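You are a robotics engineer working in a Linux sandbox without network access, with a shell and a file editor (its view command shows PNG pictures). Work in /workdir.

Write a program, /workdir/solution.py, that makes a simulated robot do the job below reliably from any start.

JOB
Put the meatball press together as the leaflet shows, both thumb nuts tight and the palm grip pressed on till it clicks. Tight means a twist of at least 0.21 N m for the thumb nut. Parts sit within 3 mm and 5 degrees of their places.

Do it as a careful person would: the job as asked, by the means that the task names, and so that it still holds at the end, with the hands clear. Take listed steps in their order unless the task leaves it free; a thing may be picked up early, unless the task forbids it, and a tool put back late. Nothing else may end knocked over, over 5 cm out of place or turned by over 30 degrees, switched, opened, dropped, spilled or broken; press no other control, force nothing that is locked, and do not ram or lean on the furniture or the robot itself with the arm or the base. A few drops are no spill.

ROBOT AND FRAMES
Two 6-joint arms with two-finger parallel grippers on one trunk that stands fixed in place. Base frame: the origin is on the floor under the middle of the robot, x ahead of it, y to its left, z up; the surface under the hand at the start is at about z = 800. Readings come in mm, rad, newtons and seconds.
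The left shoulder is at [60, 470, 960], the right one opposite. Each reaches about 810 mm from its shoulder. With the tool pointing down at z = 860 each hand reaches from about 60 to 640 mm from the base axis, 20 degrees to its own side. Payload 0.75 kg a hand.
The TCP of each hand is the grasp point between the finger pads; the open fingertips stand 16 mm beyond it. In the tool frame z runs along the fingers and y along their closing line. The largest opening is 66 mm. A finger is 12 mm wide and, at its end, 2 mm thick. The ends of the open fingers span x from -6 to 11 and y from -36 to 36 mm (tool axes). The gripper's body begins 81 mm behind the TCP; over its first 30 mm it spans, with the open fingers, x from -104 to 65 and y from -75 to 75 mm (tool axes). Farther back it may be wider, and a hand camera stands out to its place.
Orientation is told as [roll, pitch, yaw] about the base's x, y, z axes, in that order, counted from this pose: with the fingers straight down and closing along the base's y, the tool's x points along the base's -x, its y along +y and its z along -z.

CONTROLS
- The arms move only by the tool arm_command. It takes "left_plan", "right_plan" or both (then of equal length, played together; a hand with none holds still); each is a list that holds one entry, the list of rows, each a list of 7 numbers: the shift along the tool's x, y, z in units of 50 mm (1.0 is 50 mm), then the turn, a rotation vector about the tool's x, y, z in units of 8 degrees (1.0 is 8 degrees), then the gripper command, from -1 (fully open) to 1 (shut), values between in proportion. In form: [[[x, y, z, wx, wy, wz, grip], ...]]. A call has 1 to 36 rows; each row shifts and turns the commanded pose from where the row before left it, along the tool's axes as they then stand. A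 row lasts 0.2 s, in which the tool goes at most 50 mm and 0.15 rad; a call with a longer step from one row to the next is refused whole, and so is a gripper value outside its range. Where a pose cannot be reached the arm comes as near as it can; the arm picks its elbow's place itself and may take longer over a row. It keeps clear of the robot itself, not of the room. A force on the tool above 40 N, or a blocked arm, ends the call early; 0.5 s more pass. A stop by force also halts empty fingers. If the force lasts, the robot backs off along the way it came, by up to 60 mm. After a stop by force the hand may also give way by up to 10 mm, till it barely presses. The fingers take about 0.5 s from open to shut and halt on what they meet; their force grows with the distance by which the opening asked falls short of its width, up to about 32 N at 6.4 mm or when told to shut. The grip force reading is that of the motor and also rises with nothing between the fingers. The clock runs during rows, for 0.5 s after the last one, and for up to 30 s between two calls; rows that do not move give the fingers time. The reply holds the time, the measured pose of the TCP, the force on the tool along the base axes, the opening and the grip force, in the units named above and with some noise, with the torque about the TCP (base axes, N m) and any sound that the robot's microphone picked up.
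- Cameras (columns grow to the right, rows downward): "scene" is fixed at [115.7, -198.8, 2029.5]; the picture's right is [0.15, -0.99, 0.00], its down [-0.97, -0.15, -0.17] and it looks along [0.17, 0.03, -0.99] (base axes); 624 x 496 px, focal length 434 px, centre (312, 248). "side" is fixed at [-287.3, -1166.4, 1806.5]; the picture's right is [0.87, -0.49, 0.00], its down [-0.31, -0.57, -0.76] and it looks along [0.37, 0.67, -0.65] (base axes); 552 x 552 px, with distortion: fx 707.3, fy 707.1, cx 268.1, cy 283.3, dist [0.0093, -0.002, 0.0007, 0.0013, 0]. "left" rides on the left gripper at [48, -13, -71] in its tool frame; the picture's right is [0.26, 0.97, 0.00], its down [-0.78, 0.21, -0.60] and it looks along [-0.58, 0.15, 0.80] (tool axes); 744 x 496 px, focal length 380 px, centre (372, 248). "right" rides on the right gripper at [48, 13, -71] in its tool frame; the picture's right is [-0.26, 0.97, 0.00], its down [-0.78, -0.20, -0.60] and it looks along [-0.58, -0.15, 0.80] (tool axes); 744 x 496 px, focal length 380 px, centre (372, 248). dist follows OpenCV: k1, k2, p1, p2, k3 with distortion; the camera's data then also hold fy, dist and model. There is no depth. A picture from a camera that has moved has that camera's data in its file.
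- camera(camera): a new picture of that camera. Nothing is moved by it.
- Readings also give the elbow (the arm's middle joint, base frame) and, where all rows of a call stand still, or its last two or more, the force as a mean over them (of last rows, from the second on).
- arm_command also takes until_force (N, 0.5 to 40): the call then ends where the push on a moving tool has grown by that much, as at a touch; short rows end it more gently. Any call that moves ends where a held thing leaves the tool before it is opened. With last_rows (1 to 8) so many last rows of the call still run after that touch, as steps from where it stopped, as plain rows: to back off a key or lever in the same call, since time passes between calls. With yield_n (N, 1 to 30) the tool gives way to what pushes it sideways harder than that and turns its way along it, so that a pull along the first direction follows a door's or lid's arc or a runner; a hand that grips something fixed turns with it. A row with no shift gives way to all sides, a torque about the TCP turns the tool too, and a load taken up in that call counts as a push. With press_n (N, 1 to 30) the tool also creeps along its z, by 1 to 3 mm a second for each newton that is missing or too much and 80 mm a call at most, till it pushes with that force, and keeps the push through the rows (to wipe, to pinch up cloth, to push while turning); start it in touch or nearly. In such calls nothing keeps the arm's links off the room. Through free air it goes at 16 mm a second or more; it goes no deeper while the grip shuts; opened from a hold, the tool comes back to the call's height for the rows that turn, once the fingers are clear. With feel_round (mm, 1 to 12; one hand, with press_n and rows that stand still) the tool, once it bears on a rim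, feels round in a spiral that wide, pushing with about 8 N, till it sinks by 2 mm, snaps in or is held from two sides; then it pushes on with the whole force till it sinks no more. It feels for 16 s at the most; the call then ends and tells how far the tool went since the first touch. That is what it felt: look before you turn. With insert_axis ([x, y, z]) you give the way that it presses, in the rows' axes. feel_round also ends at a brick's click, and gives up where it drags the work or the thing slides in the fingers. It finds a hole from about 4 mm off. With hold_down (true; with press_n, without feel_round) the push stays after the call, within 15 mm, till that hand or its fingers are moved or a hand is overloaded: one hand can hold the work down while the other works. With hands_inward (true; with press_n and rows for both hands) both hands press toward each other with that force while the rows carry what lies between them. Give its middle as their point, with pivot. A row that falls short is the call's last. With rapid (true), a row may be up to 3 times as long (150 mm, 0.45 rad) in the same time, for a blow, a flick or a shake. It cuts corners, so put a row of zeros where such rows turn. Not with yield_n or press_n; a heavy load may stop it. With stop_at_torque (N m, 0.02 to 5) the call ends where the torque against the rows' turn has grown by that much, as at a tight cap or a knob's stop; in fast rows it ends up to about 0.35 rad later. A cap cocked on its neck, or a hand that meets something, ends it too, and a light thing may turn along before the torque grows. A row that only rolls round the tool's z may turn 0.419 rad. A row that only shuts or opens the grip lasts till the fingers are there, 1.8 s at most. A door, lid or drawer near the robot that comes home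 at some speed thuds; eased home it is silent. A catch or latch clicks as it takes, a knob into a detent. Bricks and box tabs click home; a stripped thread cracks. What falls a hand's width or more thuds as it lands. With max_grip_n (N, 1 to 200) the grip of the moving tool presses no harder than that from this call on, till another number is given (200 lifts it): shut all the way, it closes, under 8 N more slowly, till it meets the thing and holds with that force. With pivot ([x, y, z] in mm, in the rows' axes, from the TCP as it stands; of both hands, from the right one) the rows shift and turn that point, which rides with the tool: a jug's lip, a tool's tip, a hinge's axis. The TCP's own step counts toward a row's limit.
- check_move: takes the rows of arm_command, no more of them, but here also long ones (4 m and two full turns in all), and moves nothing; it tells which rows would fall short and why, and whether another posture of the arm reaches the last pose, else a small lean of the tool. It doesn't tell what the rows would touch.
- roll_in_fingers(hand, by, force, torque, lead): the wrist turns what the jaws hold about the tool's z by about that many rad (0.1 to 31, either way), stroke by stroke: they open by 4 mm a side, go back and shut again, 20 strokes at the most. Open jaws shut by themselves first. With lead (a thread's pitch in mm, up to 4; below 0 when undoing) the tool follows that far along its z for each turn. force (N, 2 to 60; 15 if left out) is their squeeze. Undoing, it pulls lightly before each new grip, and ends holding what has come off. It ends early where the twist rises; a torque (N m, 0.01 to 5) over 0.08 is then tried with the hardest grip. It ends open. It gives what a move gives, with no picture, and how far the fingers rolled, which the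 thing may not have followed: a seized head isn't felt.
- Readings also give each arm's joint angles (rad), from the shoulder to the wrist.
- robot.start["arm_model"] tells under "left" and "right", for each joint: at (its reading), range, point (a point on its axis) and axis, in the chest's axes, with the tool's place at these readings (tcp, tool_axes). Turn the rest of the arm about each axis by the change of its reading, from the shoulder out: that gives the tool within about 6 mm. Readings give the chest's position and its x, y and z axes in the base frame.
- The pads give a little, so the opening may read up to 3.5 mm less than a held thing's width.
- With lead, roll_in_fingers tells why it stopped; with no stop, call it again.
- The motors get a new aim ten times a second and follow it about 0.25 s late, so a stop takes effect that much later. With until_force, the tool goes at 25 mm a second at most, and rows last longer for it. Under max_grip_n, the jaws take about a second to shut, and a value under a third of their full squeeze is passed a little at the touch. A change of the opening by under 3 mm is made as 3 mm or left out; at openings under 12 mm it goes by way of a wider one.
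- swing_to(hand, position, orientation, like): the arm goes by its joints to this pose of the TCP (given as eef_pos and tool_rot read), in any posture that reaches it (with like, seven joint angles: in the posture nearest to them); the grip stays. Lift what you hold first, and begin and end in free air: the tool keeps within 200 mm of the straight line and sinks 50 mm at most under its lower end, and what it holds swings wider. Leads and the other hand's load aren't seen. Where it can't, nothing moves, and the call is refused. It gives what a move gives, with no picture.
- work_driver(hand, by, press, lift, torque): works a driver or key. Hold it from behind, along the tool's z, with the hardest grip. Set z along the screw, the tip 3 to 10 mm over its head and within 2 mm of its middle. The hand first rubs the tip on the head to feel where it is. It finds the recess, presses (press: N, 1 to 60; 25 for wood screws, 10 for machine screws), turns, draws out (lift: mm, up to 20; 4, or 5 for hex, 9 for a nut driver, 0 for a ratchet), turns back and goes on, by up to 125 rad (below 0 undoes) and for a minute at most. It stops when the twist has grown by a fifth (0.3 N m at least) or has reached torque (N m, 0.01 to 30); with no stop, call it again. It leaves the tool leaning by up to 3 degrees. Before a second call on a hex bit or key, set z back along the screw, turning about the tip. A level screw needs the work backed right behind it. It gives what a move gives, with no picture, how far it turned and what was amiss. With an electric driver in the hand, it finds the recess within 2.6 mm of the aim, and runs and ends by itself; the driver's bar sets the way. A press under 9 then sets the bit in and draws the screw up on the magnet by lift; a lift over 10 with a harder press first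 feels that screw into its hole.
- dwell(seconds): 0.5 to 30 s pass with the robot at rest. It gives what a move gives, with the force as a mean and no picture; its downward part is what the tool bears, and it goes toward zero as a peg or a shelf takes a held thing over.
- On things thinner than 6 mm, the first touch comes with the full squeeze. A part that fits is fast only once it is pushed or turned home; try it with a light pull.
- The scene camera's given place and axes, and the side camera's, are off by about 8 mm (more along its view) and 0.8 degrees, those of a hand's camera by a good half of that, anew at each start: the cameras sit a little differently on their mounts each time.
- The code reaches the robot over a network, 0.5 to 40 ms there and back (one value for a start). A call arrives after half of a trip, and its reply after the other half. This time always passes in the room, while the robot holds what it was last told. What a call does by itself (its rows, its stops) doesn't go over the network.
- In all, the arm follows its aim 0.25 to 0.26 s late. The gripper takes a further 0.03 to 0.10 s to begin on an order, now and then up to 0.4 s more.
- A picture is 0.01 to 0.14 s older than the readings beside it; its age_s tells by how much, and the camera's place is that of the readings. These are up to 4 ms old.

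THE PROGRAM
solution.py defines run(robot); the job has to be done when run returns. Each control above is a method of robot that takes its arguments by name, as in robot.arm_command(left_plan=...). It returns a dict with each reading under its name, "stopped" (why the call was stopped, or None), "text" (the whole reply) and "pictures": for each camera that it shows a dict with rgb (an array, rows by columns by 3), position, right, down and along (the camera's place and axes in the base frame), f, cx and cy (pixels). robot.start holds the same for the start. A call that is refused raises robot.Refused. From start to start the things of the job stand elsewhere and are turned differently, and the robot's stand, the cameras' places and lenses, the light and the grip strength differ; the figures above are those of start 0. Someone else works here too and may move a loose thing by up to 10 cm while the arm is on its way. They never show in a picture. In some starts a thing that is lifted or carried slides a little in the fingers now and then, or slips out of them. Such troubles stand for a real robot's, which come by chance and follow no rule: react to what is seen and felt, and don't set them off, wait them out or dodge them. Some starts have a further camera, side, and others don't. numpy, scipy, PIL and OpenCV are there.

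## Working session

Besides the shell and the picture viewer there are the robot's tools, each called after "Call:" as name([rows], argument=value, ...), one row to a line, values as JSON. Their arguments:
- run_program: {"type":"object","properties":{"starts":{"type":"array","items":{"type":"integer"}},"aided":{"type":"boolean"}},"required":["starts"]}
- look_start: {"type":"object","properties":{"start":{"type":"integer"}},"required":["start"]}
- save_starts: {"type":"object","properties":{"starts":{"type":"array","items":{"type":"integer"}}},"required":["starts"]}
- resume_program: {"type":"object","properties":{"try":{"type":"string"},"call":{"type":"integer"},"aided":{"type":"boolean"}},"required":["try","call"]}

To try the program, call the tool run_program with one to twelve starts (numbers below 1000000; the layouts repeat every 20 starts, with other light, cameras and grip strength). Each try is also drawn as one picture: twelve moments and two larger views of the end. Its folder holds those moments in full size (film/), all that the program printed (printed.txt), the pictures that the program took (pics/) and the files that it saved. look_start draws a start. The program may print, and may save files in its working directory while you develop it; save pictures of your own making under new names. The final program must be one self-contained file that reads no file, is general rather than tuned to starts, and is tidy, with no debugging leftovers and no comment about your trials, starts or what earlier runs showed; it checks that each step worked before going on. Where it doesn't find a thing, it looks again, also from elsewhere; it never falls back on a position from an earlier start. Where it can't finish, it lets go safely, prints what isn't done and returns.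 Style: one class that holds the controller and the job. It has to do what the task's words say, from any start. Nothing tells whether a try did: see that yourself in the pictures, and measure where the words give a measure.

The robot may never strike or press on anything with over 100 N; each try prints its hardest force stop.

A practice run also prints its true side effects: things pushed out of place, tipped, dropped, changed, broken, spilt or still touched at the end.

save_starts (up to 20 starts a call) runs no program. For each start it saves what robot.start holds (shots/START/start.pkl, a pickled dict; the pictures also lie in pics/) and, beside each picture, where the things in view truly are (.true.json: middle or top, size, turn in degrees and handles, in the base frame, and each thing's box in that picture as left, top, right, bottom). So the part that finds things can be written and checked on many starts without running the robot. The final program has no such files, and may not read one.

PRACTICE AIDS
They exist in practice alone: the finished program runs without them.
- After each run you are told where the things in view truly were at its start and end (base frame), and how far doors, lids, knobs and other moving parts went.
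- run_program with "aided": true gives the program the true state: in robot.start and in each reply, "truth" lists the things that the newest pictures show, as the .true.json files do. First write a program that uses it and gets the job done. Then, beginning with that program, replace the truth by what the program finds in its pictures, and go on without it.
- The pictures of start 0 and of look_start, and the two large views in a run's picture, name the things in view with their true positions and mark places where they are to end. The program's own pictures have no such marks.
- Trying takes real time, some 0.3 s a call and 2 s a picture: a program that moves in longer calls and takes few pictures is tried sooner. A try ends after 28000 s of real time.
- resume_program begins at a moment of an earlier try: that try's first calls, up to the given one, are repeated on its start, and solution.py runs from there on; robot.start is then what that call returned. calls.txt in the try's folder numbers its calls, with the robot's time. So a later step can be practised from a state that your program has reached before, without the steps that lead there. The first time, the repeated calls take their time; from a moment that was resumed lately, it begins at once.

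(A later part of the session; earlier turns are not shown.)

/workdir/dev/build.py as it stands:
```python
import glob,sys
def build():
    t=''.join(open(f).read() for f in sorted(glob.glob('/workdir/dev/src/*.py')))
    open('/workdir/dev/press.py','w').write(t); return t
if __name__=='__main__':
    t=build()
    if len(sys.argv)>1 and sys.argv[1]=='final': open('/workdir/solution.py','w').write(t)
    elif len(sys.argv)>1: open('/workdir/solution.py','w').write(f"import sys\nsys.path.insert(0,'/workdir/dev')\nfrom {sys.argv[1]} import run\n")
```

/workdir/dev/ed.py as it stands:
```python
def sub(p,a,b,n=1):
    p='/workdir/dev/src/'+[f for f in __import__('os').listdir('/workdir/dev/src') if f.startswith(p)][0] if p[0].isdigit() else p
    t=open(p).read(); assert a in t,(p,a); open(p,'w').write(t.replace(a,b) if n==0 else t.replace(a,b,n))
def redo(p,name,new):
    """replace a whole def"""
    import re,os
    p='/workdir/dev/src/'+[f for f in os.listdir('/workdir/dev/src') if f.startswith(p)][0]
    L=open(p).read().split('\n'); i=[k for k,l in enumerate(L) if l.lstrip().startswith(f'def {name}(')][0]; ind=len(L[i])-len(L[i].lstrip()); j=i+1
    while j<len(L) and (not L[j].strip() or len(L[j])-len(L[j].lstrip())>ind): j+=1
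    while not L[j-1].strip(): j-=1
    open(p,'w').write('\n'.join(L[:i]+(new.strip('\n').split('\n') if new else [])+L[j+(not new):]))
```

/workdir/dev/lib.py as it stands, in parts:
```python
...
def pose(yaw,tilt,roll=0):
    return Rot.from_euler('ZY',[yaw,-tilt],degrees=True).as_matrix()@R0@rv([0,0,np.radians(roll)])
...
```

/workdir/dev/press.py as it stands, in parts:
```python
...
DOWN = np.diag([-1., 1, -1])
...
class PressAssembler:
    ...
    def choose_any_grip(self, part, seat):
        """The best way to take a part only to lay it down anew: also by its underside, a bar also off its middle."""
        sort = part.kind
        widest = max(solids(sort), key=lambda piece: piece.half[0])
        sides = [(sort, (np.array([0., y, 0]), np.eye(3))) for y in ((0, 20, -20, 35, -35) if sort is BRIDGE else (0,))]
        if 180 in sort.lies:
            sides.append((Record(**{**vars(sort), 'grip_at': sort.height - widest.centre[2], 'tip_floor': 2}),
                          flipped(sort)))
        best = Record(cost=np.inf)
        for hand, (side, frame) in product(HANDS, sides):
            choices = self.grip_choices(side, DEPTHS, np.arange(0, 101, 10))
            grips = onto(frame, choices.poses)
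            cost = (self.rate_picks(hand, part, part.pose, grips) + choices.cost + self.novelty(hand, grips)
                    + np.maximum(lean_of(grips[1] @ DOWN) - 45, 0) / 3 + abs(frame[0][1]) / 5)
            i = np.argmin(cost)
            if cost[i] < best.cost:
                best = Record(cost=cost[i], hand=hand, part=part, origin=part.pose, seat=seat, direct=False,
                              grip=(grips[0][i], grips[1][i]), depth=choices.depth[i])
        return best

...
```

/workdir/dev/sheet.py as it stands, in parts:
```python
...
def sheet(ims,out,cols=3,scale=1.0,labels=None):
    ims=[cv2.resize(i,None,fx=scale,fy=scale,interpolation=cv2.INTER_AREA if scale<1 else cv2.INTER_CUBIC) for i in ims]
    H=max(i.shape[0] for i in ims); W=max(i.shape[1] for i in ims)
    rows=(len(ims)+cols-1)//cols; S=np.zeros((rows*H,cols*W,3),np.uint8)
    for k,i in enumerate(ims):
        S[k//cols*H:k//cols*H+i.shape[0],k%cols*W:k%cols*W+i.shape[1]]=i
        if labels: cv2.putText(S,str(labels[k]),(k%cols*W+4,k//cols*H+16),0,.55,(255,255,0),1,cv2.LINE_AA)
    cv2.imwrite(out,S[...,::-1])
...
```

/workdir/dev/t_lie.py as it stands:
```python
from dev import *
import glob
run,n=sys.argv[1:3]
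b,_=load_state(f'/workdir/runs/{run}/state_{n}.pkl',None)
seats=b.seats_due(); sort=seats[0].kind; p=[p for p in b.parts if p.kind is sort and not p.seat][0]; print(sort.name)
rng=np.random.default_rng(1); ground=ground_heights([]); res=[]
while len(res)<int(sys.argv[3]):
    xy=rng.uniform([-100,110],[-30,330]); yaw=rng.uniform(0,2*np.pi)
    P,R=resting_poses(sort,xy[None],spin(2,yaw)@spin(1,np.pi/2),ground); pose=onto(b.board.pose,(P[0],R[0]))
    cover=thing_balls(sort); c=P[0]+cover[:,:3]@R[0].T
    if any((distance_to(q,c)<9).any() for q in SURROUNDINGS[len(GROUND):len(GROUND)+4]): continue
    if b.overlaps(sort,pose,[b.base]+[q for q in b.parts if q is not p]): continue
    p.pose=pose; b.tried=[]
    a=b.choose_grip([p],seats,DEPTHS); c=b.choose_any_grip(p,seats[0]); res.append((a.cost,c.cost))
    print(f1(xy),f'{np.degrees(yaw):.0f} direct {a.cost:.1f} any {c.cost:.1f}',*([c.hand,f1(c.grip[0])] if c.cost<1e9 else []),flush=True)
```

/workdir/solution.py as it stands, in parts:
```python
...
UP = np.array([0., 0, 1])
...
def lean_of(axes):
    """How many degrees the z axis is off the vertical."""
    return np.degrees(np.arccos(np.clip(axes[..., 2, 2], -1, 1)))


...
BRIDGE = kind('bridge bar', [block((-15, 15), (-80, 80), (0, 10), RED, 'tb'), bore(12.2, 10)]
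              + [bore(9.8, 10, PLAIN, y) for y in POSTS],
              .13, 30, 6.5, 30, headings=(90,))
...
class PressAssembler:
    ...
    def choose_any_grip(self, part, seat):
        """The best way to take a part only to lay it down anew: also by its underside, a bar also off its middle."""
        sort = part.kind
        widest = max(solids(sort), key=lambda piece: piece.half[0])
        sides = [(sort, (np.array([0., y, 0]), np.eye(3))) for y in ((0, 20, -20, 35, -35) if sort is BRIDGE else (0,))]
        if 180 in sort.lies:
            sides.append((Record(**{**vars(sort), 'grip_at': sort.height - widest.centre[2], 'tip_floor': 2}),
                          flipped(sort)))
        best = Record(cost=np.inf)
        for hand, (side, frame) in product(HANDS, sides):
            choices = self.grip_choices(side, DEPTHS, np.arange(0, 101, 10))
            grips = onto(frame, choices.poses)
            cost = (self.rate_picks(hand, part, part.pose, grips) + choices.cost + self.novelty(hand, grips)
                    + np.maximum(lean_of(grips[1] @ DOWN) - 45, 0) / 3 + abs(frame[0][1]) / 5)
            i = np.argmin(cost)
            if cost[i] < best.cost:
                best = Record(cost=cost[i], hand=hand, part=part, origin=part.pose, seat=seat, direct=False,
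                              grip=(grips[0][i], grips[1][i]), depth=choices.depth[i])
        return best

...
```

```bash
cd /workdir/dev; export OPENBLAS_NUM_THREADS=1; cp ../solution.py final_047.py; cat > /tmp/e1.py <<'E'
import sys; sys.path.insert(0,'/workdir/dev')
from ed import *
sub('30','''        sides = [(sort, (np.array([0., y, 0]), np.eye(3))) for y in ((0, 20, -20, 35, -35) if sort is BRIDGE else (0,))]
''','''        shifts = [(0, y, 0) for y in ((0, 20, -20, 35, -35) if sort is BRIDGE else (0,))]
        if sort.reversible and lean_of(part.pose[1]) > 45:
            shifts += [UP * (share * sort.height - sort.grip_at) for share in (.5, .3)]
        sides = [(sort, (np.array(shift, float), np.eye(3))) for shift in shifts]
''')
sub('30','also by its underside, a bar also off its middle."""','also by its underside, or elsewhere along it."""')
E
python3 /tmp/e1.py && python3 build.py final && (time python3 t_lie.py 037_start151 495 20) 2>&1 | tail -26
```

```text
long spacer
(-98.1,275.8) 194 direct 7.3 any 8.1 left (-8.3,0,66.9)
(-80.4,216.7) 353 direct 12.2 any 15.5 left (-5.7,0,71.1)
(-97.2,226.3) 165 direct 6.0 any 7.1 left (-6.6,1.2,63.3)
(-95.6,251.1) 307 direct 11.9 any 9.6 left (-3.3,-1.2,29.6)
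(-44.9,152.2) 289 direct 21.7 any 50.1 left (-11.3,-4.1,30)
(-86.6,127.9) 308 direct 9.6 any 21.3 left (-5.3,-0.9,28)
(-49.6,293.8) 101 direct 35.3 any 30.2 left (-6.4,0,77.2)
(-88.5,192.5) 114 direct 11.1 any 13.5 left (-4,0,72)
(-99.6,167.7) 152 direct 7.8 any 8.4 left (-8.2,1.4,66.9)
(-94.9,166.7) 275 direct 17.7 any 4.2 left (-2.4,-0.4,45.9)
(-51.1,138.3) 135 direct 16.2 any 21.0 left (-11.4,0,65.7)
(-92.3,154.7) 102 direct 13.3 any 11.3 left (-6.7,0,40.8)
(-40.7,137.4) 264 direct inf any 22.2 left (-9.5,0,60.4)
(-73.3,220.8) 6 direct 12.9 any 18.4 left (-7.2,0,70)
(-47.6,207.4) 75 direct 47.5 any 28.1 left (-10.4,6,39.1)
(-74.6,277.4) 10 direct 17.2 any 19.3 left (-8.5,0,30.3)
(-91.1,159) 202 direct 7.6 any 10.0 left (-3.3,-1.2,67.9)
(-94.7,321.8) 194 direct 10.4 any 11.8 left (-7.2,4.2,66.9)
(-97.6,151.1) 243 direct 6.7 any 3.6 left (-1.3,-0.2,68.7)
(-73,114.4) 29 direct 11.4 any 10.8 left (-5.1,0,74.5)

real	2m58.838s
user	2m58.035s
sys	0m0.740s
```

```bash
cd /workdir/dev; export OPENBLAS_NUM_THREADS=1; cat > /tmp/e2.py <<'E'
import sys; sys.path.insert(0,'/workdir/dev')
from ed import *
sub('30','''                    + np.maximum(lean_of(grips[1] @ DOWN) - 45, 0) / 3 + abs(frame[0][1]) / 5)''','''                    + np.maximum(lean_of(grips[1] @ DOWN) - 45, 0) / 3 + np.linalg.norm(frame[0]) / 5 * (side is sort))''')
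E
python3 /tmp/e2.py; cat build.py; tail -c 200 src/35_views.py | cat -A | tail -4; head -3 src/40_belief.py | cat -A | cut -c1-60
```

```text
import glob,sys
def build():
    t=''.join(open(f).read() for f in sorted(glob.glob('/workdir/dev/src/*.py')))
    open('/workdir/dev/press.py','w').write(t); return t
if __name__=='__main__':
    t=build()
    if len(sys.argv)>1 and sys.argv[1]=='final': open('/workdir/solution.py','w').write(t)
    elif len(sys.argv)>1: open('/workdir/solution.py','w').write(f"import sys\nsys.path.insert(0,'/workdir/dev')\nfrom {sys.argv[1]} import run\n")
 self.readings_for(hand, SHOULDER[hand] + [190, -60 * SIDE[hand], 190], attitude(-.3 * SIDE[hand], .3))$
        if np.abs(self.arm[hand].goal - rest).max() > .08:$
            self.travel(hand, rest)$
$
$
    # ------------------------------------------------------
$
```

```bash
cd /workdir/dev; export OPENBLAS_NUM_THREADS=1; python3 - <<'E'
p='src/35_views.py'; t=open(p).read().rstrip('\n')+'\n'; open(p,'w').write(t)
E
python3 build.py final; diff final_047.py ../solution.py; awk 'length>120' ../solution.py | wc -l; python3 -m pyflakes ../solution.py 2>&1 | head; grep -n -B1 -A1 '^$' ../solution.py | awk 'BEGIN{p=0} /^[0-9]+:$/{if(p&&$0+0==p+1&&$0+0>720)print "double blank",$0; p=$0+0}' | head; python3 t_lie.py 037_start151 495 5 | tail -5; cp -r src src_048; cp ../solution.py final_048.py
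```

```text
1117c1117
<         """The best way to take a part only to lay it down anew: also by its underside, a bar also off its middle."""
---
>         """The best way to take a part only to lay it down anew: also by its underside, or elsewhere along it."""
1120c1120,1123
<         sides = [(sort, (np.array([0., y, 0]), np.eye(3))) for y in ((0, 20, -20, 35, -35) if sort is BRIDGE else (0,))]
---
>         shifts = [(0, y, 0) for y in ((0, 20, -20, 35, -35) if sort is BRIDGE else (0,))]
>         if sort.reversible and lean_of(part.pose[1]) > 45:
>             shifts += [UP * (share * sort.height - sort.grip_at) for share in (.5, .3)]
>         sides = [(sort, (np.array(shift, float), np.eye(3))) for shift in shifts]
1129c1132
<                     + np.maximum(lean_of(grips[1] @ DOWN) - 45, 0) / 3 + abs(frame[0][1]) / 5)
---
>                     + np.maximum(lean_of(grips[1] @ DOWN) - 45, 0) / 3 + np.linalg.norm(frame[0]) / 5 * (side is sort))
1217d1219
< 
0
python3.13: No module named pyflakes
double blank 2105:
(-98.1,275.8) 194 direct 7.3 any 8.1 left (-8.3,0,66.9)
(-80.4,216.7) 353 direct 12.2 any 15.5 left (-5.7,0,71.1)
(-97.2,226.3) 165 direct 6.0 any 7.1 left (-6.6,1.2,63.3)
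(-95.6,251.1) 307 direct 11.9 any 17.2 left (-3.3,-1.2,29.6)
(-44.9,152.2) 289 direct 21.7 any 57.8 left (-11.3,-4.1,30)
```

Call:
run_program(starts=[222,223,224,225,226,251], aided=false)

```text
start 222: the program ran to its end; ended at 2491 s after 1647 calls; force stops 0; side effects: none; picture: runs/048_start222/film.png
truly, at the start (base frame, mm): catch cup middle [520.0, 296.0, 827.0], turned -32.0 degrees; cradle plate middle [561.0, 63.0, 818.0], turned 79.0 degrees; brass die middle [515.0, -183.0, 822.0], turned 116.0 degrees; seal ring middle [498.0, -273.0, 819.0], turned -90.0 degrees; press barrel middle [508.0, -396.0, 838.0], turned 98.0 degrees; press plunger middle [398.0, -188.0, 863.0], turned -90.0 degrees; bridge bar middle [434.0, 167.0, 822.0], turned -90.0 degrees; short spacer middle [367.0, 15.0, 835.0], turned -104.0 degrees; long spacer middle [438.0, 330.0, 848.0], turned -78.0 degrees; short spacer middle [477.0, 232.0, 835.0], turned 159.0 degrees; long spacer middle [384.0, 138.0, 848.0], turned 155.0 degrees; thumb nut middle [332.0, -275.0, 810.0], turned 38.0 degrees; thumb nut middle [417.0, -300.0, 816.0], turned -4.0 degrees; palm grip middle [441.0, -384.0, 825.0], turned -89.0 degrees; press base middle [448.0, -38.0, 902.0], turned -90.0 degrees; draining board middle [448.0, -38.0, 812.0], turned -90.0 degrees
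truly, at the end (base frame, mm): catch cup middle [437.0, -48.0, 847.0], turned -103.0 degrees; cradle plate middle [438.0, -48.0, 888.0], turned 95.0 degrees; brass die middle [439.0, -48.0, 902.0], turned 52.0 degrees; seal ring middle [439.0, -47.0, 906.0], turned -24.0 degrees; press barrel middle [439.0, -47.0, 938.0], turned -168.0 degrees; press plunger middle [439.0, -48.0, 970.0], turned -9.0 degrees; bridge bar middle [439.0, -49.0, 973.0], turned -85.0 degrees; short spacer middle [433.0, 13.0, 855.0], turned -111.0 degrees; long spacer middle [443.0, -110.0, 928.0], turned -2.0 degrees; short spacer middle [444.0, -110.0, 855.0], turned 7.0 degrees; long spacer middle [433.0, 14.0, 928.0], turned 87.0 degrees; thumb nut middle [443.0, -110.0, 985.0], turned -129.0 degrees; thumb nut middle [433.0, 14.0, 985.0], turned 44.0 degrees; palm grip middle [439.0, -48.0, 1026.0], turned 29.0 degrees; meatball press leaflet middle [474.0, -664.0, 933.0], turned -90.0 degrees
truly, parts that move: power key slides from 0 (shut) to 1 (open) mm: -0 at the start, -0 to -0 on the way, -0 at the end; tare key slides from 0 (shut) to 1 (open) mm: -0 at the start, -0 to -0 on the way, -0 at the end
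Trouble: the short spacer does not go on
The press is put together.

start 223: the program ran to its end; ended at 2213 s after 1424 calls; force stops 1, the hardest at 40 N; side effects: none; picture: runs/048_start223/film.png
truly, at the start (base frame, mm): catch cup middle [548.0, 308.0, 827.0], turned -90.0 degrees; cradle plate middle [560.0, 167.0, 824.0], turned -90.0 degrees; brass die middle [563.0, -188.0, 822.0], turned 1.0 degrees; seal ring middle [548.0, -273.0, 819.0], turned -90.0 degrees; press barrel middle [574.0, -364.0, 838.0], turned 89.0 degrees; press plunger middle [489.0, -162.0, 863.0], turned 163.0 degrees; bridge bar middle [484.0, 167.0, 822.0], turned -90.0 degrees; short spacer middle [411.0, -17.0, 835.0], turned -20.0 degrees; long spacer middle [616.0, 240.0, 839.0], turned -92.0 degrees; short spacer middle [426.0, 291.0, 835.0], turned 111.0 degrees; long spacer middle [486.0, 295.0, 848.0], turned -121.0 degrees; thumb nut middle [418.0, -201.0, 816.0], turned 179.0 degrees; thumb nut middle [463.0, -267.0, 816.0], turned 166.0 degrees; palm grip middle [448.0, -386.0, 825.0], turned -90.0 degrees; press base middle [498.0, -38.0, 902.0], turned -90.0 degrees; draining board middle [498.0, -38.0, 812.0], turned -90.0 degrees
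truly, at the end (base frame, mm): catch cup middle [498.0, -39.0, 847.0], turned 0.0 degrees; cradle plate middle [499.0, -38.0, 888.0], turned -89.0 degrees; seal ring middle [500.0, -36.0, 906.0], turned -179.0 degrees; press barrel middle [500.0, -36.0, 938.0], turned 163.0 degrees; press plunger middle [499.0, -37.0, 970.0], turned 79.0 degrees; bridge bar middle [498.0, -38.0, 973.0], turned -90.0 degrees; short spacer middle [499.0, 24.0, 855.0], turned -27.0 degrees; long spacer middle [499.0, 25.0, 928.0], turned -140.0 degrees; short spacer middle [499.0, -101.0, 855.0], turned 125.0 degrees; long spacer middle [499.0, -100.0, 928.0], turned -43.0 degrees; thumb nut middle [499.0, 24.0, 985.0], turned 51.0 degrees; thumb nut middle [499.0, -100.0, 985.0], turned 131.0 degrees; palm grip middle [499.0, -37.0, 1026.0], turned 35.0 degrees; meatball press leaflet middle [499.0, -663.0, 933.0], turned -94.0 degrees
The press is put together.

start 224: the program ran to its end; ended at 2343 s after 1522 calls; force stops 2, the hardest at 43 N; side effects: none; picture: runs/048_start224/film.png
truly, at the start (base frame, mm): catch cup middle [422.0, 406.0, 827.0], turned 36.0 degrees; cradle plate middle [410.0, 267.0, 824.0], turned -90.0 degrees; brass die middle [398.0, -88.0, 822.0], turned -90.0 degrees; seal ring middle [398.0, -173.0, 819.0], turned -90.0 degrees; press barrel middle [335.0, -270.0, 838.0], turned -30.0 degrees; press plunger middle [301.0, -60.0, 863.0], turned 75.0 degrees; bridge bar middle [334.0, 267.0, 822.0], turned -90.0 degrees; short spacer middle [467.0, 104.0, 826.0], turned 156.0 degrees; long spacer middle [289.0, 326.0, 848.0], turned -77.0 degrees; short spacer middle [337.0, 410.0, 835.0], turned 124.0 degrees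; long spacer middle [281.0, 405.0, 848.0], turned -115.0 degrees; thumb nut middle [298.0, -158.0, 816.0], turned -90.0 degrees; thumb nut middle [266.0, -203.0, 816.0], turned -173.0 degrees; palm grip middle [259.0, -272.0, 825.0], turned 20.0 degrees; press base middle [348.0, 62.0, 902.0], turned -90.0 degrees; draining board middle [348.0, 62.0, 812.0], turned -90.0 degrees
truly, at the end (base frame, mm): catch cup middle [349.0, 48.0, 847.0], turned 120.0 degrees; cradle plate middle [350.0, 48.0, 888.0], turned -95.0 degrees; brass die middle [350.0, 50.0, 902.0], turned -173.0 degrees; seal ring middle [350.0, 50.0, 906.0], turned -118.0 degrees; press barrel middle [350.0, 49.0, 938.0], turned 92.0 degrees; press plunger middle [350.0, 50.0, 970.0], turned 1.0 degrees; bridge bar middle [349.0, 49.0, 973.0], turned -96.0 degrees; short spacer middle [354.0, 110.0, 855.0], turned 125.0 degrees; long spacer middle [343.0, -14.0, 928.0], turned 48.0 degrees; short spacer middle [344.0, -14.0, 855.0], turned -120.0 degrees; long spacer middle [356.0, 110.0, 928.0], turned -142.0 degrees; thumb nut middle [355.0, 110.0, 985.0], turned -91.0 degrees; thumb nut middle [343.0, -14.0, 985.0], turned -5.0 degrees; palm grip middle [350.0, 50.0, 1026.0], turned -33.0 degrees; meatball press leaflet middle [353.0, -568.0, 933.0], turned -90.0 degrees; black meatball middle [535.0, 393.0, 814.0], turned 53.0 degrees
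truly, parts that move: power key slides from 0 (shut) to 1 (open) mm: -0 at the start, -0 to -0 on the way, -0 at the end; tare key slides from 0 (shut) to 1 (open) mm: -0 at the start, -0 to -0 on the way, -0 at the end; light key slides from 0 (shut) to 1 (open) mm: -0 at the start, -0 to -0 on the way, -0 at the end
Trouble: the brass die is not where it was
Trouble: the seal ring has not stayed on its seat
Trouble: the palm grip does not click
Trouble: the right arm was stopped: stopped in row 11 (right hand): the force on the tool passed its limit at 43 N (the readings are from after the stop); the commanded pose is now the measured one
Trouble: the palm grip is not where it was
The press is put together.

start 225: the program ran to its end; ended at 2294 s after 1414 calls; force stops 0; side effects: none; picture: runs/048_start225/film.png
truly, at the start (base frame, mm): catch cup middle [378.0, 306.0, 827.0], turned -176.0 degrees; cradle plate middle [410.0, 167.0, 824.0], turned -90.0 degrees; brass die middle [328.0, -308.0, 822.0], turned 16.0 degrees; seal ring middle [398.0, -273.0, 819.0], turned -90.0 degrees; press barrel middle [405.0, -399.0, 838.0], turned 83.0 degrees; press plunger middle [267.0, -188.0, 863.0], turned -94.0 degrees; bridge bar middle [334.0, 167.0, 822.0], turned -90.0 degrees; short spacer middle [292.0, 231.0, 835.0], turned 138.0 degrees; long spacer middle [434.0, 366.0, 839.0], turned -19.0 degrees; short spacer middle [266.0, 312.0, 835.0], turned -35.0 degrees; long spacer middle [320.0, 324.0, 848.0], turned -25.0 degrees; thumb nut middle [437.0, -115.0, 816.0], turned 35.0 degrees; thumb nut middle [257.0, -244.0, 816.0], turned -82.0 degrees; palm grip middle [263.0, -383.0, 825.0], turned 127.0 degrees; press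 base middle [348.0, -38.0, 902.0], turned -90.0 degrees; draining board middle [348.0, -38.0, 812.0], turned -90.0 degrees
truly, at the end (base frame, mm): catch cup middle [348.0, -39.0, 847.0], turned 94.0 degrees; cradle plate middle [348.0, -39.0, 888.0], turned -90.0 degrees; brass die middle [349.0, -39.0, 902.0], turned 104.0 degrees; seal ring middle [349.0, -39.0, 906.0], turned 163.0 degrees; press barrel middle [350.0, -39.0, 938.0], turned -176.0 degrees; press plunger middle [350.0, -39.0, 970.0], turned -119.0 degrees; bridge bar middle [349.0, -40.0, 973.0], turned -90.0 degrees; short spacer middle [350.0, 23.0, 855.0], turned -42.0 degrees; long spacer middle [349.0, 24.0, 928.0], turned 136.0 degrees; short spacer middle [348.0, -100.0, 855.0], turned -76.0 degrees; long spacer middle [349.0, -101.0, 928.0], turned 69.0 degrees; thumb nut middle [349.0, 23.0, 985.0], turned -25.0 degrees; thumb nut middle [349.0, -101.0, 985.0], turned -37.0 degrees; palm grip middle [350.0, -39.0, 1026.0], turned -87.0 degrees; meatball press leaflet middle [359.0, -669.0, 933.0], turned -91.0 degrees; zip bag of flour middle [543.0, -380.0, 828.0], turned -76.0 degrees
Trouble: the right arm was stopped: stopped in row 7 (right hand): the held thing left the tool; the commanded pose is now the measured one
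The press is put together.

start 226: the program ran to its end; ended at 2062 s after 1324 calls; force stops 0; side effects: none; picture: runs/048_start226/film.png
truly, at the start (base frame, mm): catch cup middle [463.0, 319.0, 827.0], turned -122.0 degrees; cradle plate middle [460.0, 167.0, 824.0], turned -90.0 degrees; brass die middle [416.0, -182.0, 822.0], turned -159.0 degrees; seal ring middle [448.0, -273.0, 819.0], turned -90.0 degrees; press barrel middle [431.0, -369.0, 838.0], turned -78.0 degrees; press plunger middle [348.0, -188.0, 863.0], turned -90.0 degrees; bridge bar middle [384.0, 167.0, 822.0], turned -90.0 degrees; short spacer middle [313.0, -58.0, 835.0], turned -98.0 degrees; long spacer middle [318.0, 170.0, 848.0], turned 25.0 degrees; short spacer middle [328.0, 240.0, 835.0], turned -111.0 degrees; long spacer middle [356.0, 301.0, 848.0], turned 130.0 degrees; thumb nut middle [339.0, -284.0, 816.0], turned -117.0 degrees; thumb nut middle [394.0, -256.0, 816.0], turned -173.0 degrees; palm grip middle [328.0, -407.0, 825.0], turned 9.0 degrees; press base middle [398.0, -38.0, 902.0], turned -90.0 degrees; draining board middle [398.0, -38.0, 812.0], turned -90.0 degrees
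truly, at the end (base frame, mm): catch cup middle [399.0, -39.0, 847.0], turned -13.0 degrees; cradle plate middle [398.0, -39.0, 888.0], turned -90.0 degrees; brass die middle [398.0, -39.0, 902.0], turned 76.0 degrees; seal ring middle [399.0, -39.0, 906.0], turned 179.0 degrees; press barrel middle [399.0, -38.0, 938.0], turned 19.0 degrees; press plunger middle [400.0, -38.0, 970.0], turned 172.0 degrees; bridge bar middle [399.0, -39.0, 973.0], turned -90.0 degrees; short spacer middle [398.0, -101.0, 855.0], turned 57.0 degrees; long spacer middle [398.0, -100.0, 928.0], turned -5.0 degrees; short spacer middle [399.0, 23.0, 855.0], turned 127.0 degrees; long spacer middle [399.0, 23.0, 928.0], turned 178.0 degrees; thumb nut middle [399.0, 24.0, 985.0], turned 125.0 degrees; thumb nut middle [398.0, -100.0, 985.0], turned 83.0 degrees; palm grip middle [400.0, -38.0, 1026.0], turned 134.0 degrees; meatball press leaflet middle [411.0, -659.0, 933.0], turned -89.0 degrees
Trouble: the barrel is not where it was
The press is put together.

start 251: the program ran to its end; ended at 2144 s after 1338 calls; force stops 0; side effects: none; picture: runs/048_start251/film.png
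truly, at the start (base frame, mm): catch cup middle [448.0, 358.0, 827.0], turned -90.0 degrees; cradle plate middle [460.0, 217.0, 824.0], turned -90.0 degrees; brass die middle [375.0, -220.0, 822.0], turned 56.0 degrees; seal ring middle [448.0, -223.0, 819.0], turned -90.0 degrees; press barrel middle [450.0, -349.0, 838.0], turned -150.0 degrees; press plunger middle [390.0, -153.0, 863.0], turned 0.0 degrees; bridge bar middle [384.0, 217.0, 822.0], turned -90.0 degrees; short spacer middle [280.0, 140.0, 826.0], turned -97.0 degrees; long spacer middle [374.0, 330.0, 848.0], turned -23.0 degrees; short spacer middle [315.0, 193.0, 835.0], turned -176.0 degrees; long spacer middle [309.0, 331.0, 848.0], turned -113.0 degrees; thumb nut middle [518.0, -40.0, 807.0], turned -153.0 degrees; thumb nut middle [315.0, -267.0, 816.0], turned 3.0 degrees; palm grip middle [348.0, -336.0, 825.0], turned -90.0 degrees; press base middle [398.0, 12.0, 902.0], turned -90.0 degrees; draining board middle [398.0, 12.0, 812.0], turned -90.0 degrees
truly, at the end (base frame, mm): catch cup middle [398.0, 13.0, 847.0], turned 21.0 degrees; cradle plate middle [398.0, 11.0, 888.0], turned -90.0 degrees; brass die middle [399.0, 11.0, 902.0], turned -79.0 degrees; seal ring middle [400.0, 12.0, 906.0], turned -109.0 degrees; press barrel middle [398.0, 11.0, 938.0], turned -65.0 degrees; press plunger middle [398.0, 12.0, 970.0], turned -75.0 degrees; bridge bar middle [399.0, 11.0, 973.0], turned -90.0 degrees; short spacer middle [399.0, -49.0, 855.0], turned 145.0 degrees; long spacer middle [399.0, 74.0, 928.0], turned -17.0 degrees; short spacer middle [399.0, 74.0, 855.0], turned -159.0 degrees; long spacer middle [398.0, -51.0, 928.0], turned 2.0 degrees; thumb nut middle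 [399.0, 74.0, 985.0], turned -147.0 degrees; thumb nut middle [398.0, -50.0, 985.0], turned -169.0 degrees; palm grip middle [398.0, 12.0, 1026.0], turned 44.0 degrees; meatball press leaflet middle [387.0, -618.0, 933.0], turned -89.0 degrees
truly, parts that move: light key slides from 0 (shut) to 1 (open) mm: -0 at the start, -0 to -0 on the way, -0 at the end; tare key slides from 0 (shut) to 1 (open) mm: -0 at the start, -0 to -0 on the way, -0 at the end
Trouble: the thumb nut had to be shifted to make room for the fingers
The press is put together.
```

```bash
cd /workdir/runs; ls 048_start224 | head; head -3 048_start224/calls.txt | cut -c1-250; for s in 222 223 224 225 226 251; do echo == $s; grep -n -i 'stop\|heard\|click\|thud\|snap' 048_start$s/calls.txt | cut -c1-220 | tail -8; done; tail -75 048_start224/calls.txt | cut -c1-130 | awk 'NR%3==0'; cp 048_start224/film.png /workdir/v/a.png
```

```text
calls.txt
film
film.png
pics
printed.txt
solution.py
1 3.1 s arm_command
2 7.4 s arm_command
3 7.4 s camera
== 222
== 223
== 224
== 225
== 226
== 251
1450 2213.5 s arm_command
1453 2219.2 s arm_command
1456 2236.2 s dwell
1459 2241.6 s dwell
1462 2245.8 s arm_command
1465 2253.3 s camera
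1468 2261.7 s arm_command
1471 2265.3 s arm_command
1474 2269.5 s arm_command
1477 2279.9 s arm_command
1480 2282.1 s dwell
1483 2286.2 s dwell
1486 2288.3 s arm_command
1489 2292.9 s arm_command
1492 2304.0 s arm_command
1495 2308.5 s camera
1498 2313.4 s arm_command
1501 2315.5 s dwell
1504 2320.9 s arm_command
1507 2323.1 s dwell
1510 2325.4 s arm_command
1513 2329.0 s arm_command
1516 2333.4 s arm_command
1519 2335.6 s dwell
1522 2343.3 s arm_command
```

View /workdir/runs/048_start224/film.png

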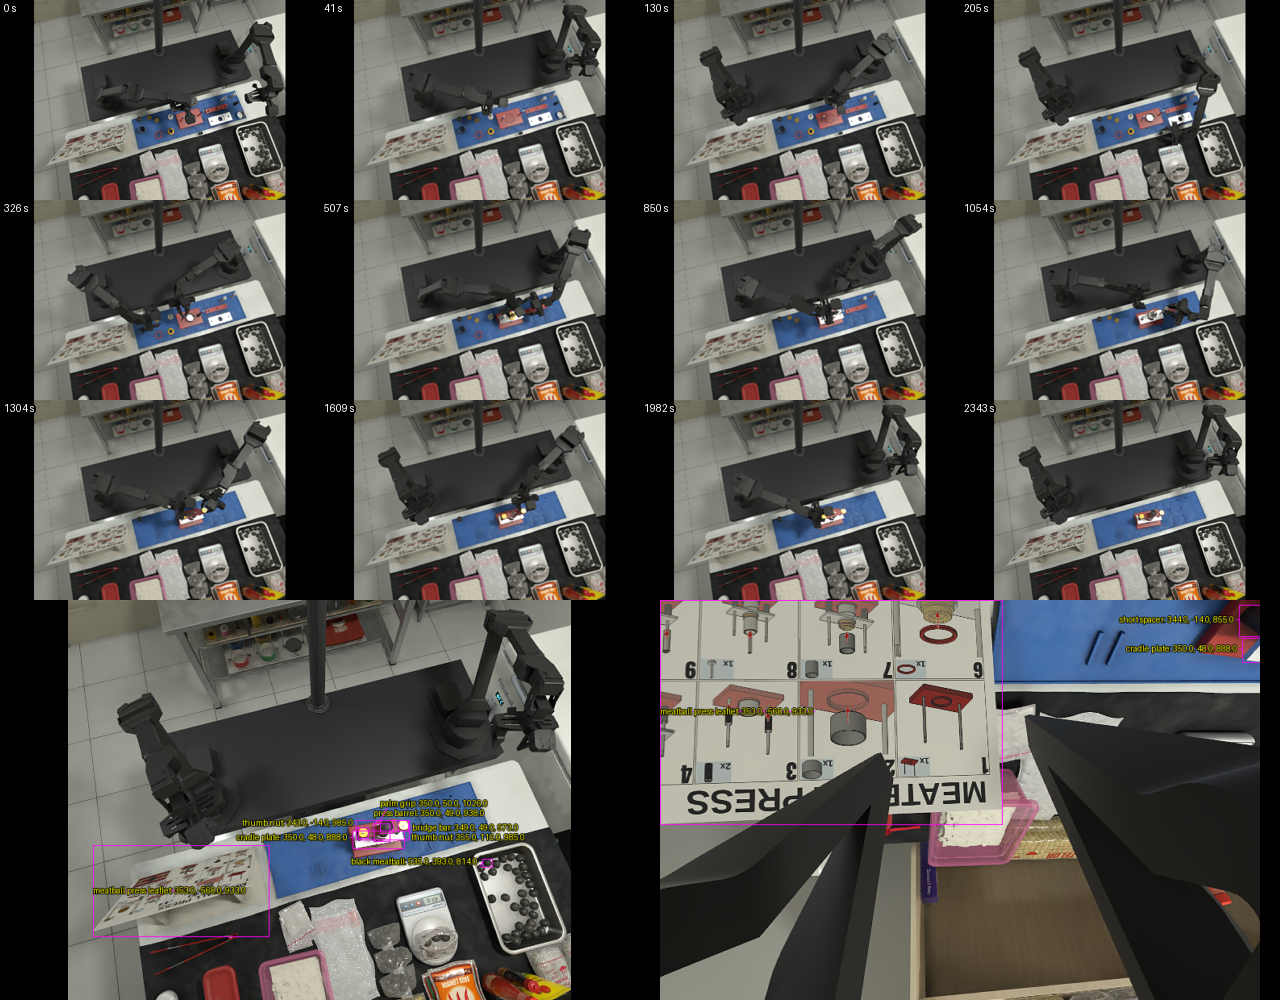

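```bash
cd /workdir/runs/048_start224; ls pics | grep png | tail -40 | tr '\n' ' '; echo; grep -n camera calls.txt | tail -32 | awk '{printf "%s(%s) ",$1,$2}'; echo; cat /workdir/dev/sheet.py | head -30
```

```text
782_right.png 785_left.png 788_right.png 790_left.png 802_right.png 804_left.png 813_right.png 815_left.png 819_right.png 821_left.png 828_right.png 830_left.png 835_right.png 837_left.png 842_right.png 847_right.png 858_right.png 862_left.png 864_right.png 867_left.png 869_right.png 873_left.png 875_right.png 881_left.png 883_right.png 887_left.png 893_left.png 899_left.png 903_right.png 905_left.png 908_right.png 910_left.png 920_right.png 922_left.png 930_right.png 932_left.png 938_right.png 940_left.png 944_left.png 947_left.png 
1370:1370(2121.2) 1375:1375(2126.4) 1384:1384(2135.8) 1389:1389(2151.9) 1391:1391(2153.2) 1394:1394(2157.5) 1396:1396(2158.7) 1407:1407(2170.1) 1409:1409(2171.3) 1420:1420(2180.9) 1422:1422(2182.0) 1433:1433(2193.3) 1435:1435(2194.4) 1438:1438(2199.4) 1440:1440(2200.6) 1457:1457(2236.2) 1465:1465(2253.3) 1467:1467(2258.4) 1470:1470(2262.8) 1473:1473(2266.3) 1476:1476(2270.5) 1479:1479(2280.9) 1484:1484(2286.2) 1491:1491(2293.9) 1495:1495(2308.5) 1497:1497(2309.7) 1500:1500(2314.4) 1502:1502(2315.6) 1506:1506(2321.9) 1508:1508(2323.1) 1518:1518(2334.5) 1520:1520(2335.7) 
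import sys,pickle,cv2,numpy as np
def sheet(ims,out,cols=3,scale=1.0,labels=None):
    ims=[cv2.resize(i,None,fx=scale,fy=scale,interpolation=cv2.INTER_AREA if scale<1 else cv2.INTER_CUBIC) for i in ims]
    H=max(i.shape[0] for i in ims); W=max(i.shape[1] for i in ims)
    rows=(len(ims)+cols-1)//cols; S=np.zeros((rows*H,cols*W,3),np.uint8)
    for k,i in enumerate(ims):
        S[k//cols*H:k//cols*H+i.shape[0],k%cols*W:k%cols*W+i.shape[1]]=i
        if labels: cv2.putText(S,str(labels[k]),(k%cols*W+4,k//cols*H+16),0,.55,(255,255,0),1,cv2.LINE_AA)
    cv2.imwrite(out,S[...,::-1])
if __name__=='__main__':
    log=pickle.load(open(sys.argv[1],'rb'))
    P=[(a[1],r['pictures'][a[0]]['rgb']) for k,a,r in log if k=='pic']
    idx=list(eval(sys.argv[2]))
    sheet([P[i][1] for i in idx],'/workdir/v/a.png',int(sys.argv[3]),float(sys.argv[4]),[f'{i} {P[i][0]}' for i in idx])
```

```bash
cd /workdir/runs/048_start224; python3 - <<'E'
import sys,glob,cv2; sys.path.insert(0,'/workdir/dev')
from sheet import sheet
F={int(f.split('/')[1].split('_')[0]):f for f in glob.glob('pics/*.png')}
K=[k for k in sorted(F) if k>=1405]; print(K)
K=[k for k in K if k in (1420,1433,1438,1440,1457,1465,1479,1484,1495,1506,1518,1520)] or K[-12:]
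sheet([cv2.imread(F[k])[...,::-1] for k in K],'/workdir/v/a.png',3,.7,[F[k][5:] for k in K])
E
sed -n 1436,1460p calls.txt | tr '\n' ';'
```

```text
[1418, 1421, 1433, 1438, 1447, 1452, 1454, 1457, 1459, 1470, 1472, 1483, 1485, 1496, 1498, 1502, 1504, 1521, 1529, 1531, 1534, 1537, 1540, 1543, 1548, 1555, 1559, 1561, 1564, 1566, 1570, 1572, 1582, 1584]
1436 2198.4 s arm_command;1437 2199.4 s dwell;1438 2199.4 s camera;1439 2200.6 s dwell;1440 2200.6 s camera;1441 2203.6 s arm_command;1442 2204.5 s arm_command;1443 2205.6 s arm_command;1444 2206.7 s arm_command;1445 2207.9 s arm_command;1446 2209.0 s arm_command;1447 2210.1 s arm_command;1448 2211.2 s arm_command;1449 2212.4 s arm_command;1450 2213.5 s arm_command;1451 2214.9 s arm_command;1452 2216.2 s arm_command;1453 2219.2 s arm_command;1454 2227.2 s arm_command;1455 2235.1 s arm_command;1456 2236.2 s dwell;1457 2236.2 s camera;1458 2240.6 s arm_command;1459 2241.6 s dwell;1460 2242.6 s arm_command;
```

View /workdir/v/a.png

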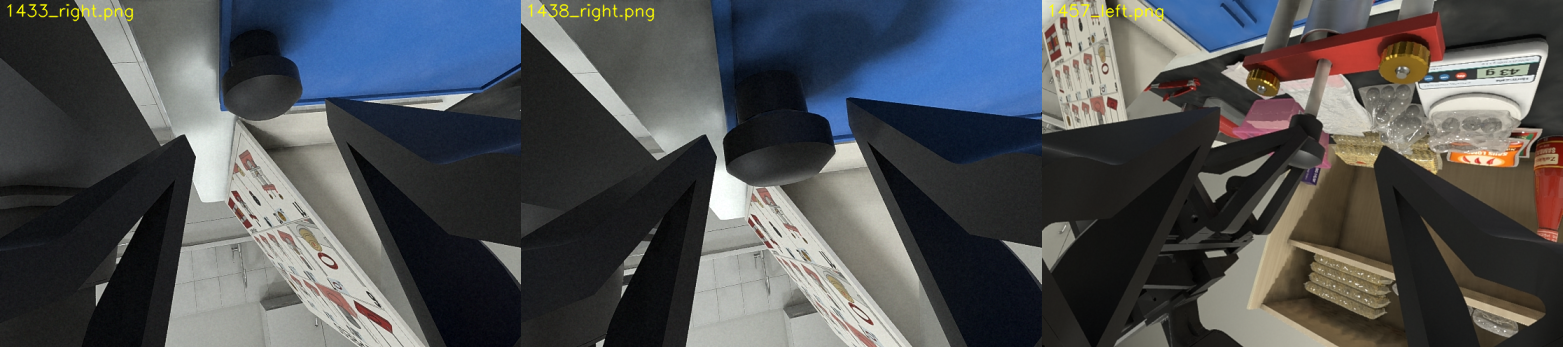

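```bash
cd /workdir/runs/048_start224; python3 - <<'E'
import sys,glob,cv2; sys.path.insert(0,'/workdir/dev')
from sheet import sheet
F={int(f.split('/')[1].split('_')[0]):f for f in glob.glob('pics/*.png')}
K=[1496,1502,1504,1521,1529,1531,1543,1548,1559,1570,1582,1584]
sheet([cv2.imread(F[k])[...,::-1] for k in K],'/workdir/v/a.png',3,.7,[F[k][5:] for k in K])
E
sed -n 1460,1522p calls.txt | sed 's/arm_command/a/;s/camera/C/;s/dwell/d/;s/ s / /' | tr '\n' ';'
```

```text
1460 2242.6 a;1461 2243.9 a;1462 2245.8 a;1463 2252.3 a;1464 2253.3 d;1465 2253.3 C;1466 2258.4 a;1467 2258.4 C;1468 2261.7 a;1469 2262.7 d;1470 2262.8 C;1471 2265.3 a;1472 2266.3 d;1473 2266.3 C;1474 2269.5 a;1475 2270.5 d;1476 2270.5 C;1477 2279.9 a;1478 2280.9 d;1479 2280.9 C;1480 2282.1 d;1481 2283.0 a;1482 2285.2 a;1483 2286.2 d;1484 2286.2 C;1485 2287.4 d;1486 2288.3 a;1487 2289.5 a;1488 2291.0 a;1489 2292.9 a;1490 2293.9 d;1491 2293.9 C;1492 2304.0 a;1493 2307.4 a;1494 2308.5 d;1495 2308.5 C;1496 2309.6 d;1497 2309.7 C;1498 2313.4 a;1499 2314.4 d;1500 2314.4 C;1501 2315.5 d;1502 2315.6 C;1503 2318.6 d;1504 2320.9 a;1505 2321.9 d;1506 2321.9 C;1507 2323.1 d;1508 2323.1 C;1509 2324.2 a;1510 2325.4 a;1511 2326.6 a;1512 2327.7 a;1513 2329.0 a;1514 2329.9 a;1515 2331.3 a;1516 2333.4 a;1517 2334.4 d;1518 2334.5 C;1519 2335.6 d;1520 2335.7 C;1521 2339.0 a;1522 2343.3 a;
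```

View /workdir/v/a.png

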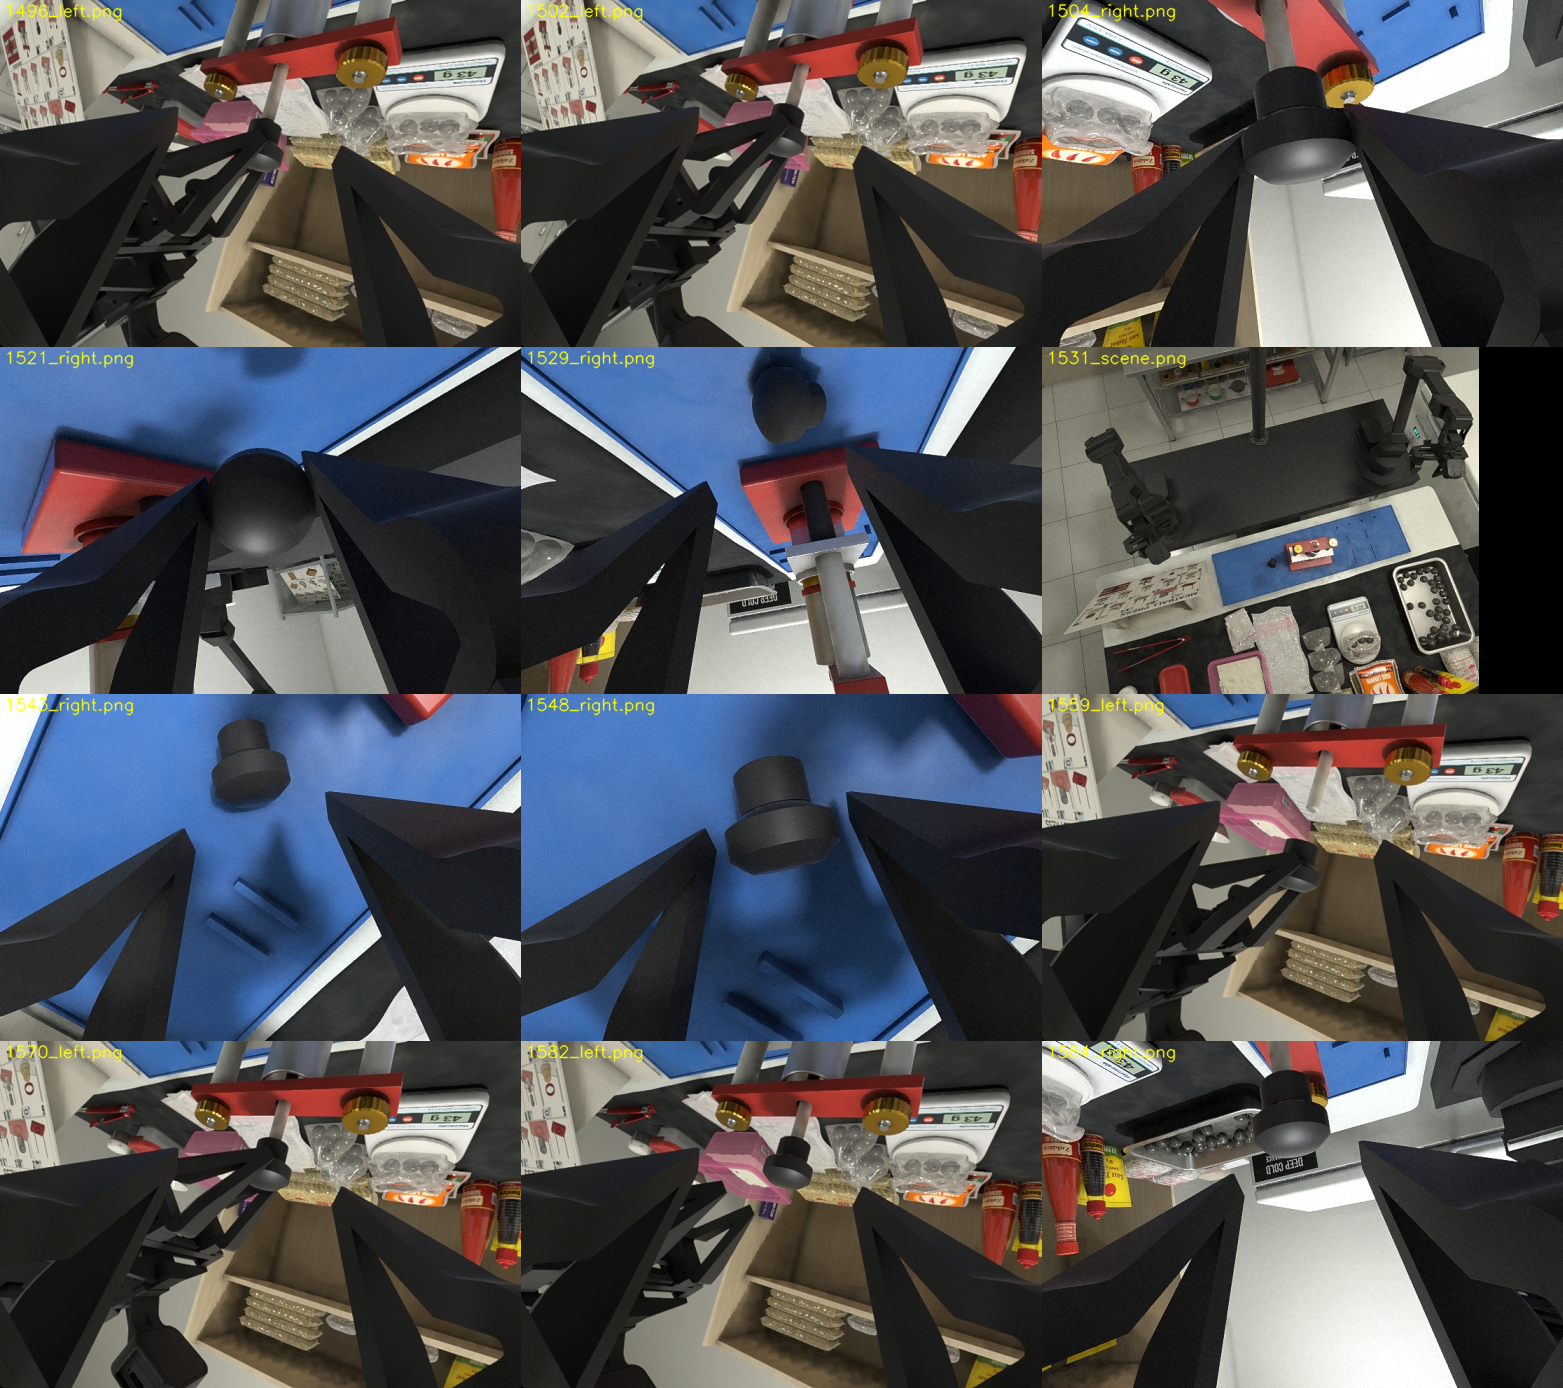

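```bash
cd /workdir/runs; for s in 222 223 225 226 251; do echo == $s; tail -34 048_start$s/calls.txt | awk '{d=$2-p; p=$2; if(NR>1) printf "%s%.1f ", substr($4,1,1), d}'; echo; done; echo 224; sed -n '1438,1455p;1506,1522p' 048_start224/calls.txt | awk '{d=$2-p; p=$2; if(NR>1) printf "%s%.1f ", substr($4,1,1), d}'
```

```text
== 222
c0.0 d3.2 a1.0 a0.9 a1.0 a0.9 a1.0 a0.9 a2.3 d1.1 c0.0 d1.3 c0.0 a3.6 a0.9 a1.1 a1.2 a1.1 a1.2 a1.1 a1.2 a1.1 a1.1 a1.4 a0.9 a2.3 a2.0 d1.0 c0.0 d1.4 c0.0 a4.1 a3.7 
== 223
a1.0 a0.9 a0.9 a1.0 a0.9 a0.9 a1.0 a2.3 d1.1 c0.0 d1.2 c0.1 a3.0 a0.9 a1.1 a1.2 a1.1 a1.1 a1.2 a1.1 a1.2 a1.1 a1.5 a1.3 a1.0 a1.7 a2.0 d1.0 c0.1 d1.3 c0.0 a4.1 a3.8 
== 225
c0.0 d1.1 c0.0 d2.9 a0.9 a0.9 a0.9 a0.9 a1.0 a2.3 d1.0 c0.0 d1.2 c0.0 a3.2 a0.9 a1.2 a1.1 a1.1 a1.1 a1.1 a1.2 a1.1 a1.3 a0.9 a1.3 a2.2 d1.0 c0.0 d1.2 c0.0 a4.1 a3.4 
== 226
d1.1 c0.0 d1.2 c0.0 a3.3 d1.0 c0.1 d1.1 c0.0 d2.8 a1.0 a2.3 d1.0 c0.0 d1.2 c0.0 a1.2 a1.1 a1.1 a1.1 a1.1 a1.1 a1.2 a1.3 a0.9 a2.1 a2.2 d1.0 c0.0 d1.3 c0.0 a3.9 a3.8 
== 251
d1.3 c0.0 a3.7 d1.0 c0.1 d1.1 c0.1 d3.0 a0.9 d1.1 c0.0 d1.2 c0.0 d2.9 a2.4 d1.0 c0.0 d1.3 c0.0 a1.1 a1.2 a1.1 a1.2 a1.3 a1.0 a1.1 a2.0 d1.0 c0.0 d1.3 c0.0 a3.6 a3.9 
224
d1.2 c0.0 a3.0 a0.9 a1.1 a1.1 a1.2 a1.1 a1.1 a1.1 a1.2 a1.1 a1.4 a1.3 a3.0 a8.0 a7.9 c86.8 d1.2 c0.0 a1.1 a1.2 a1.2 a1.1 a1.3 a0.9 a1.4 a2.1 d1.0 c0.1 d1.1 c0.1 a3.3 a4.3 
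```

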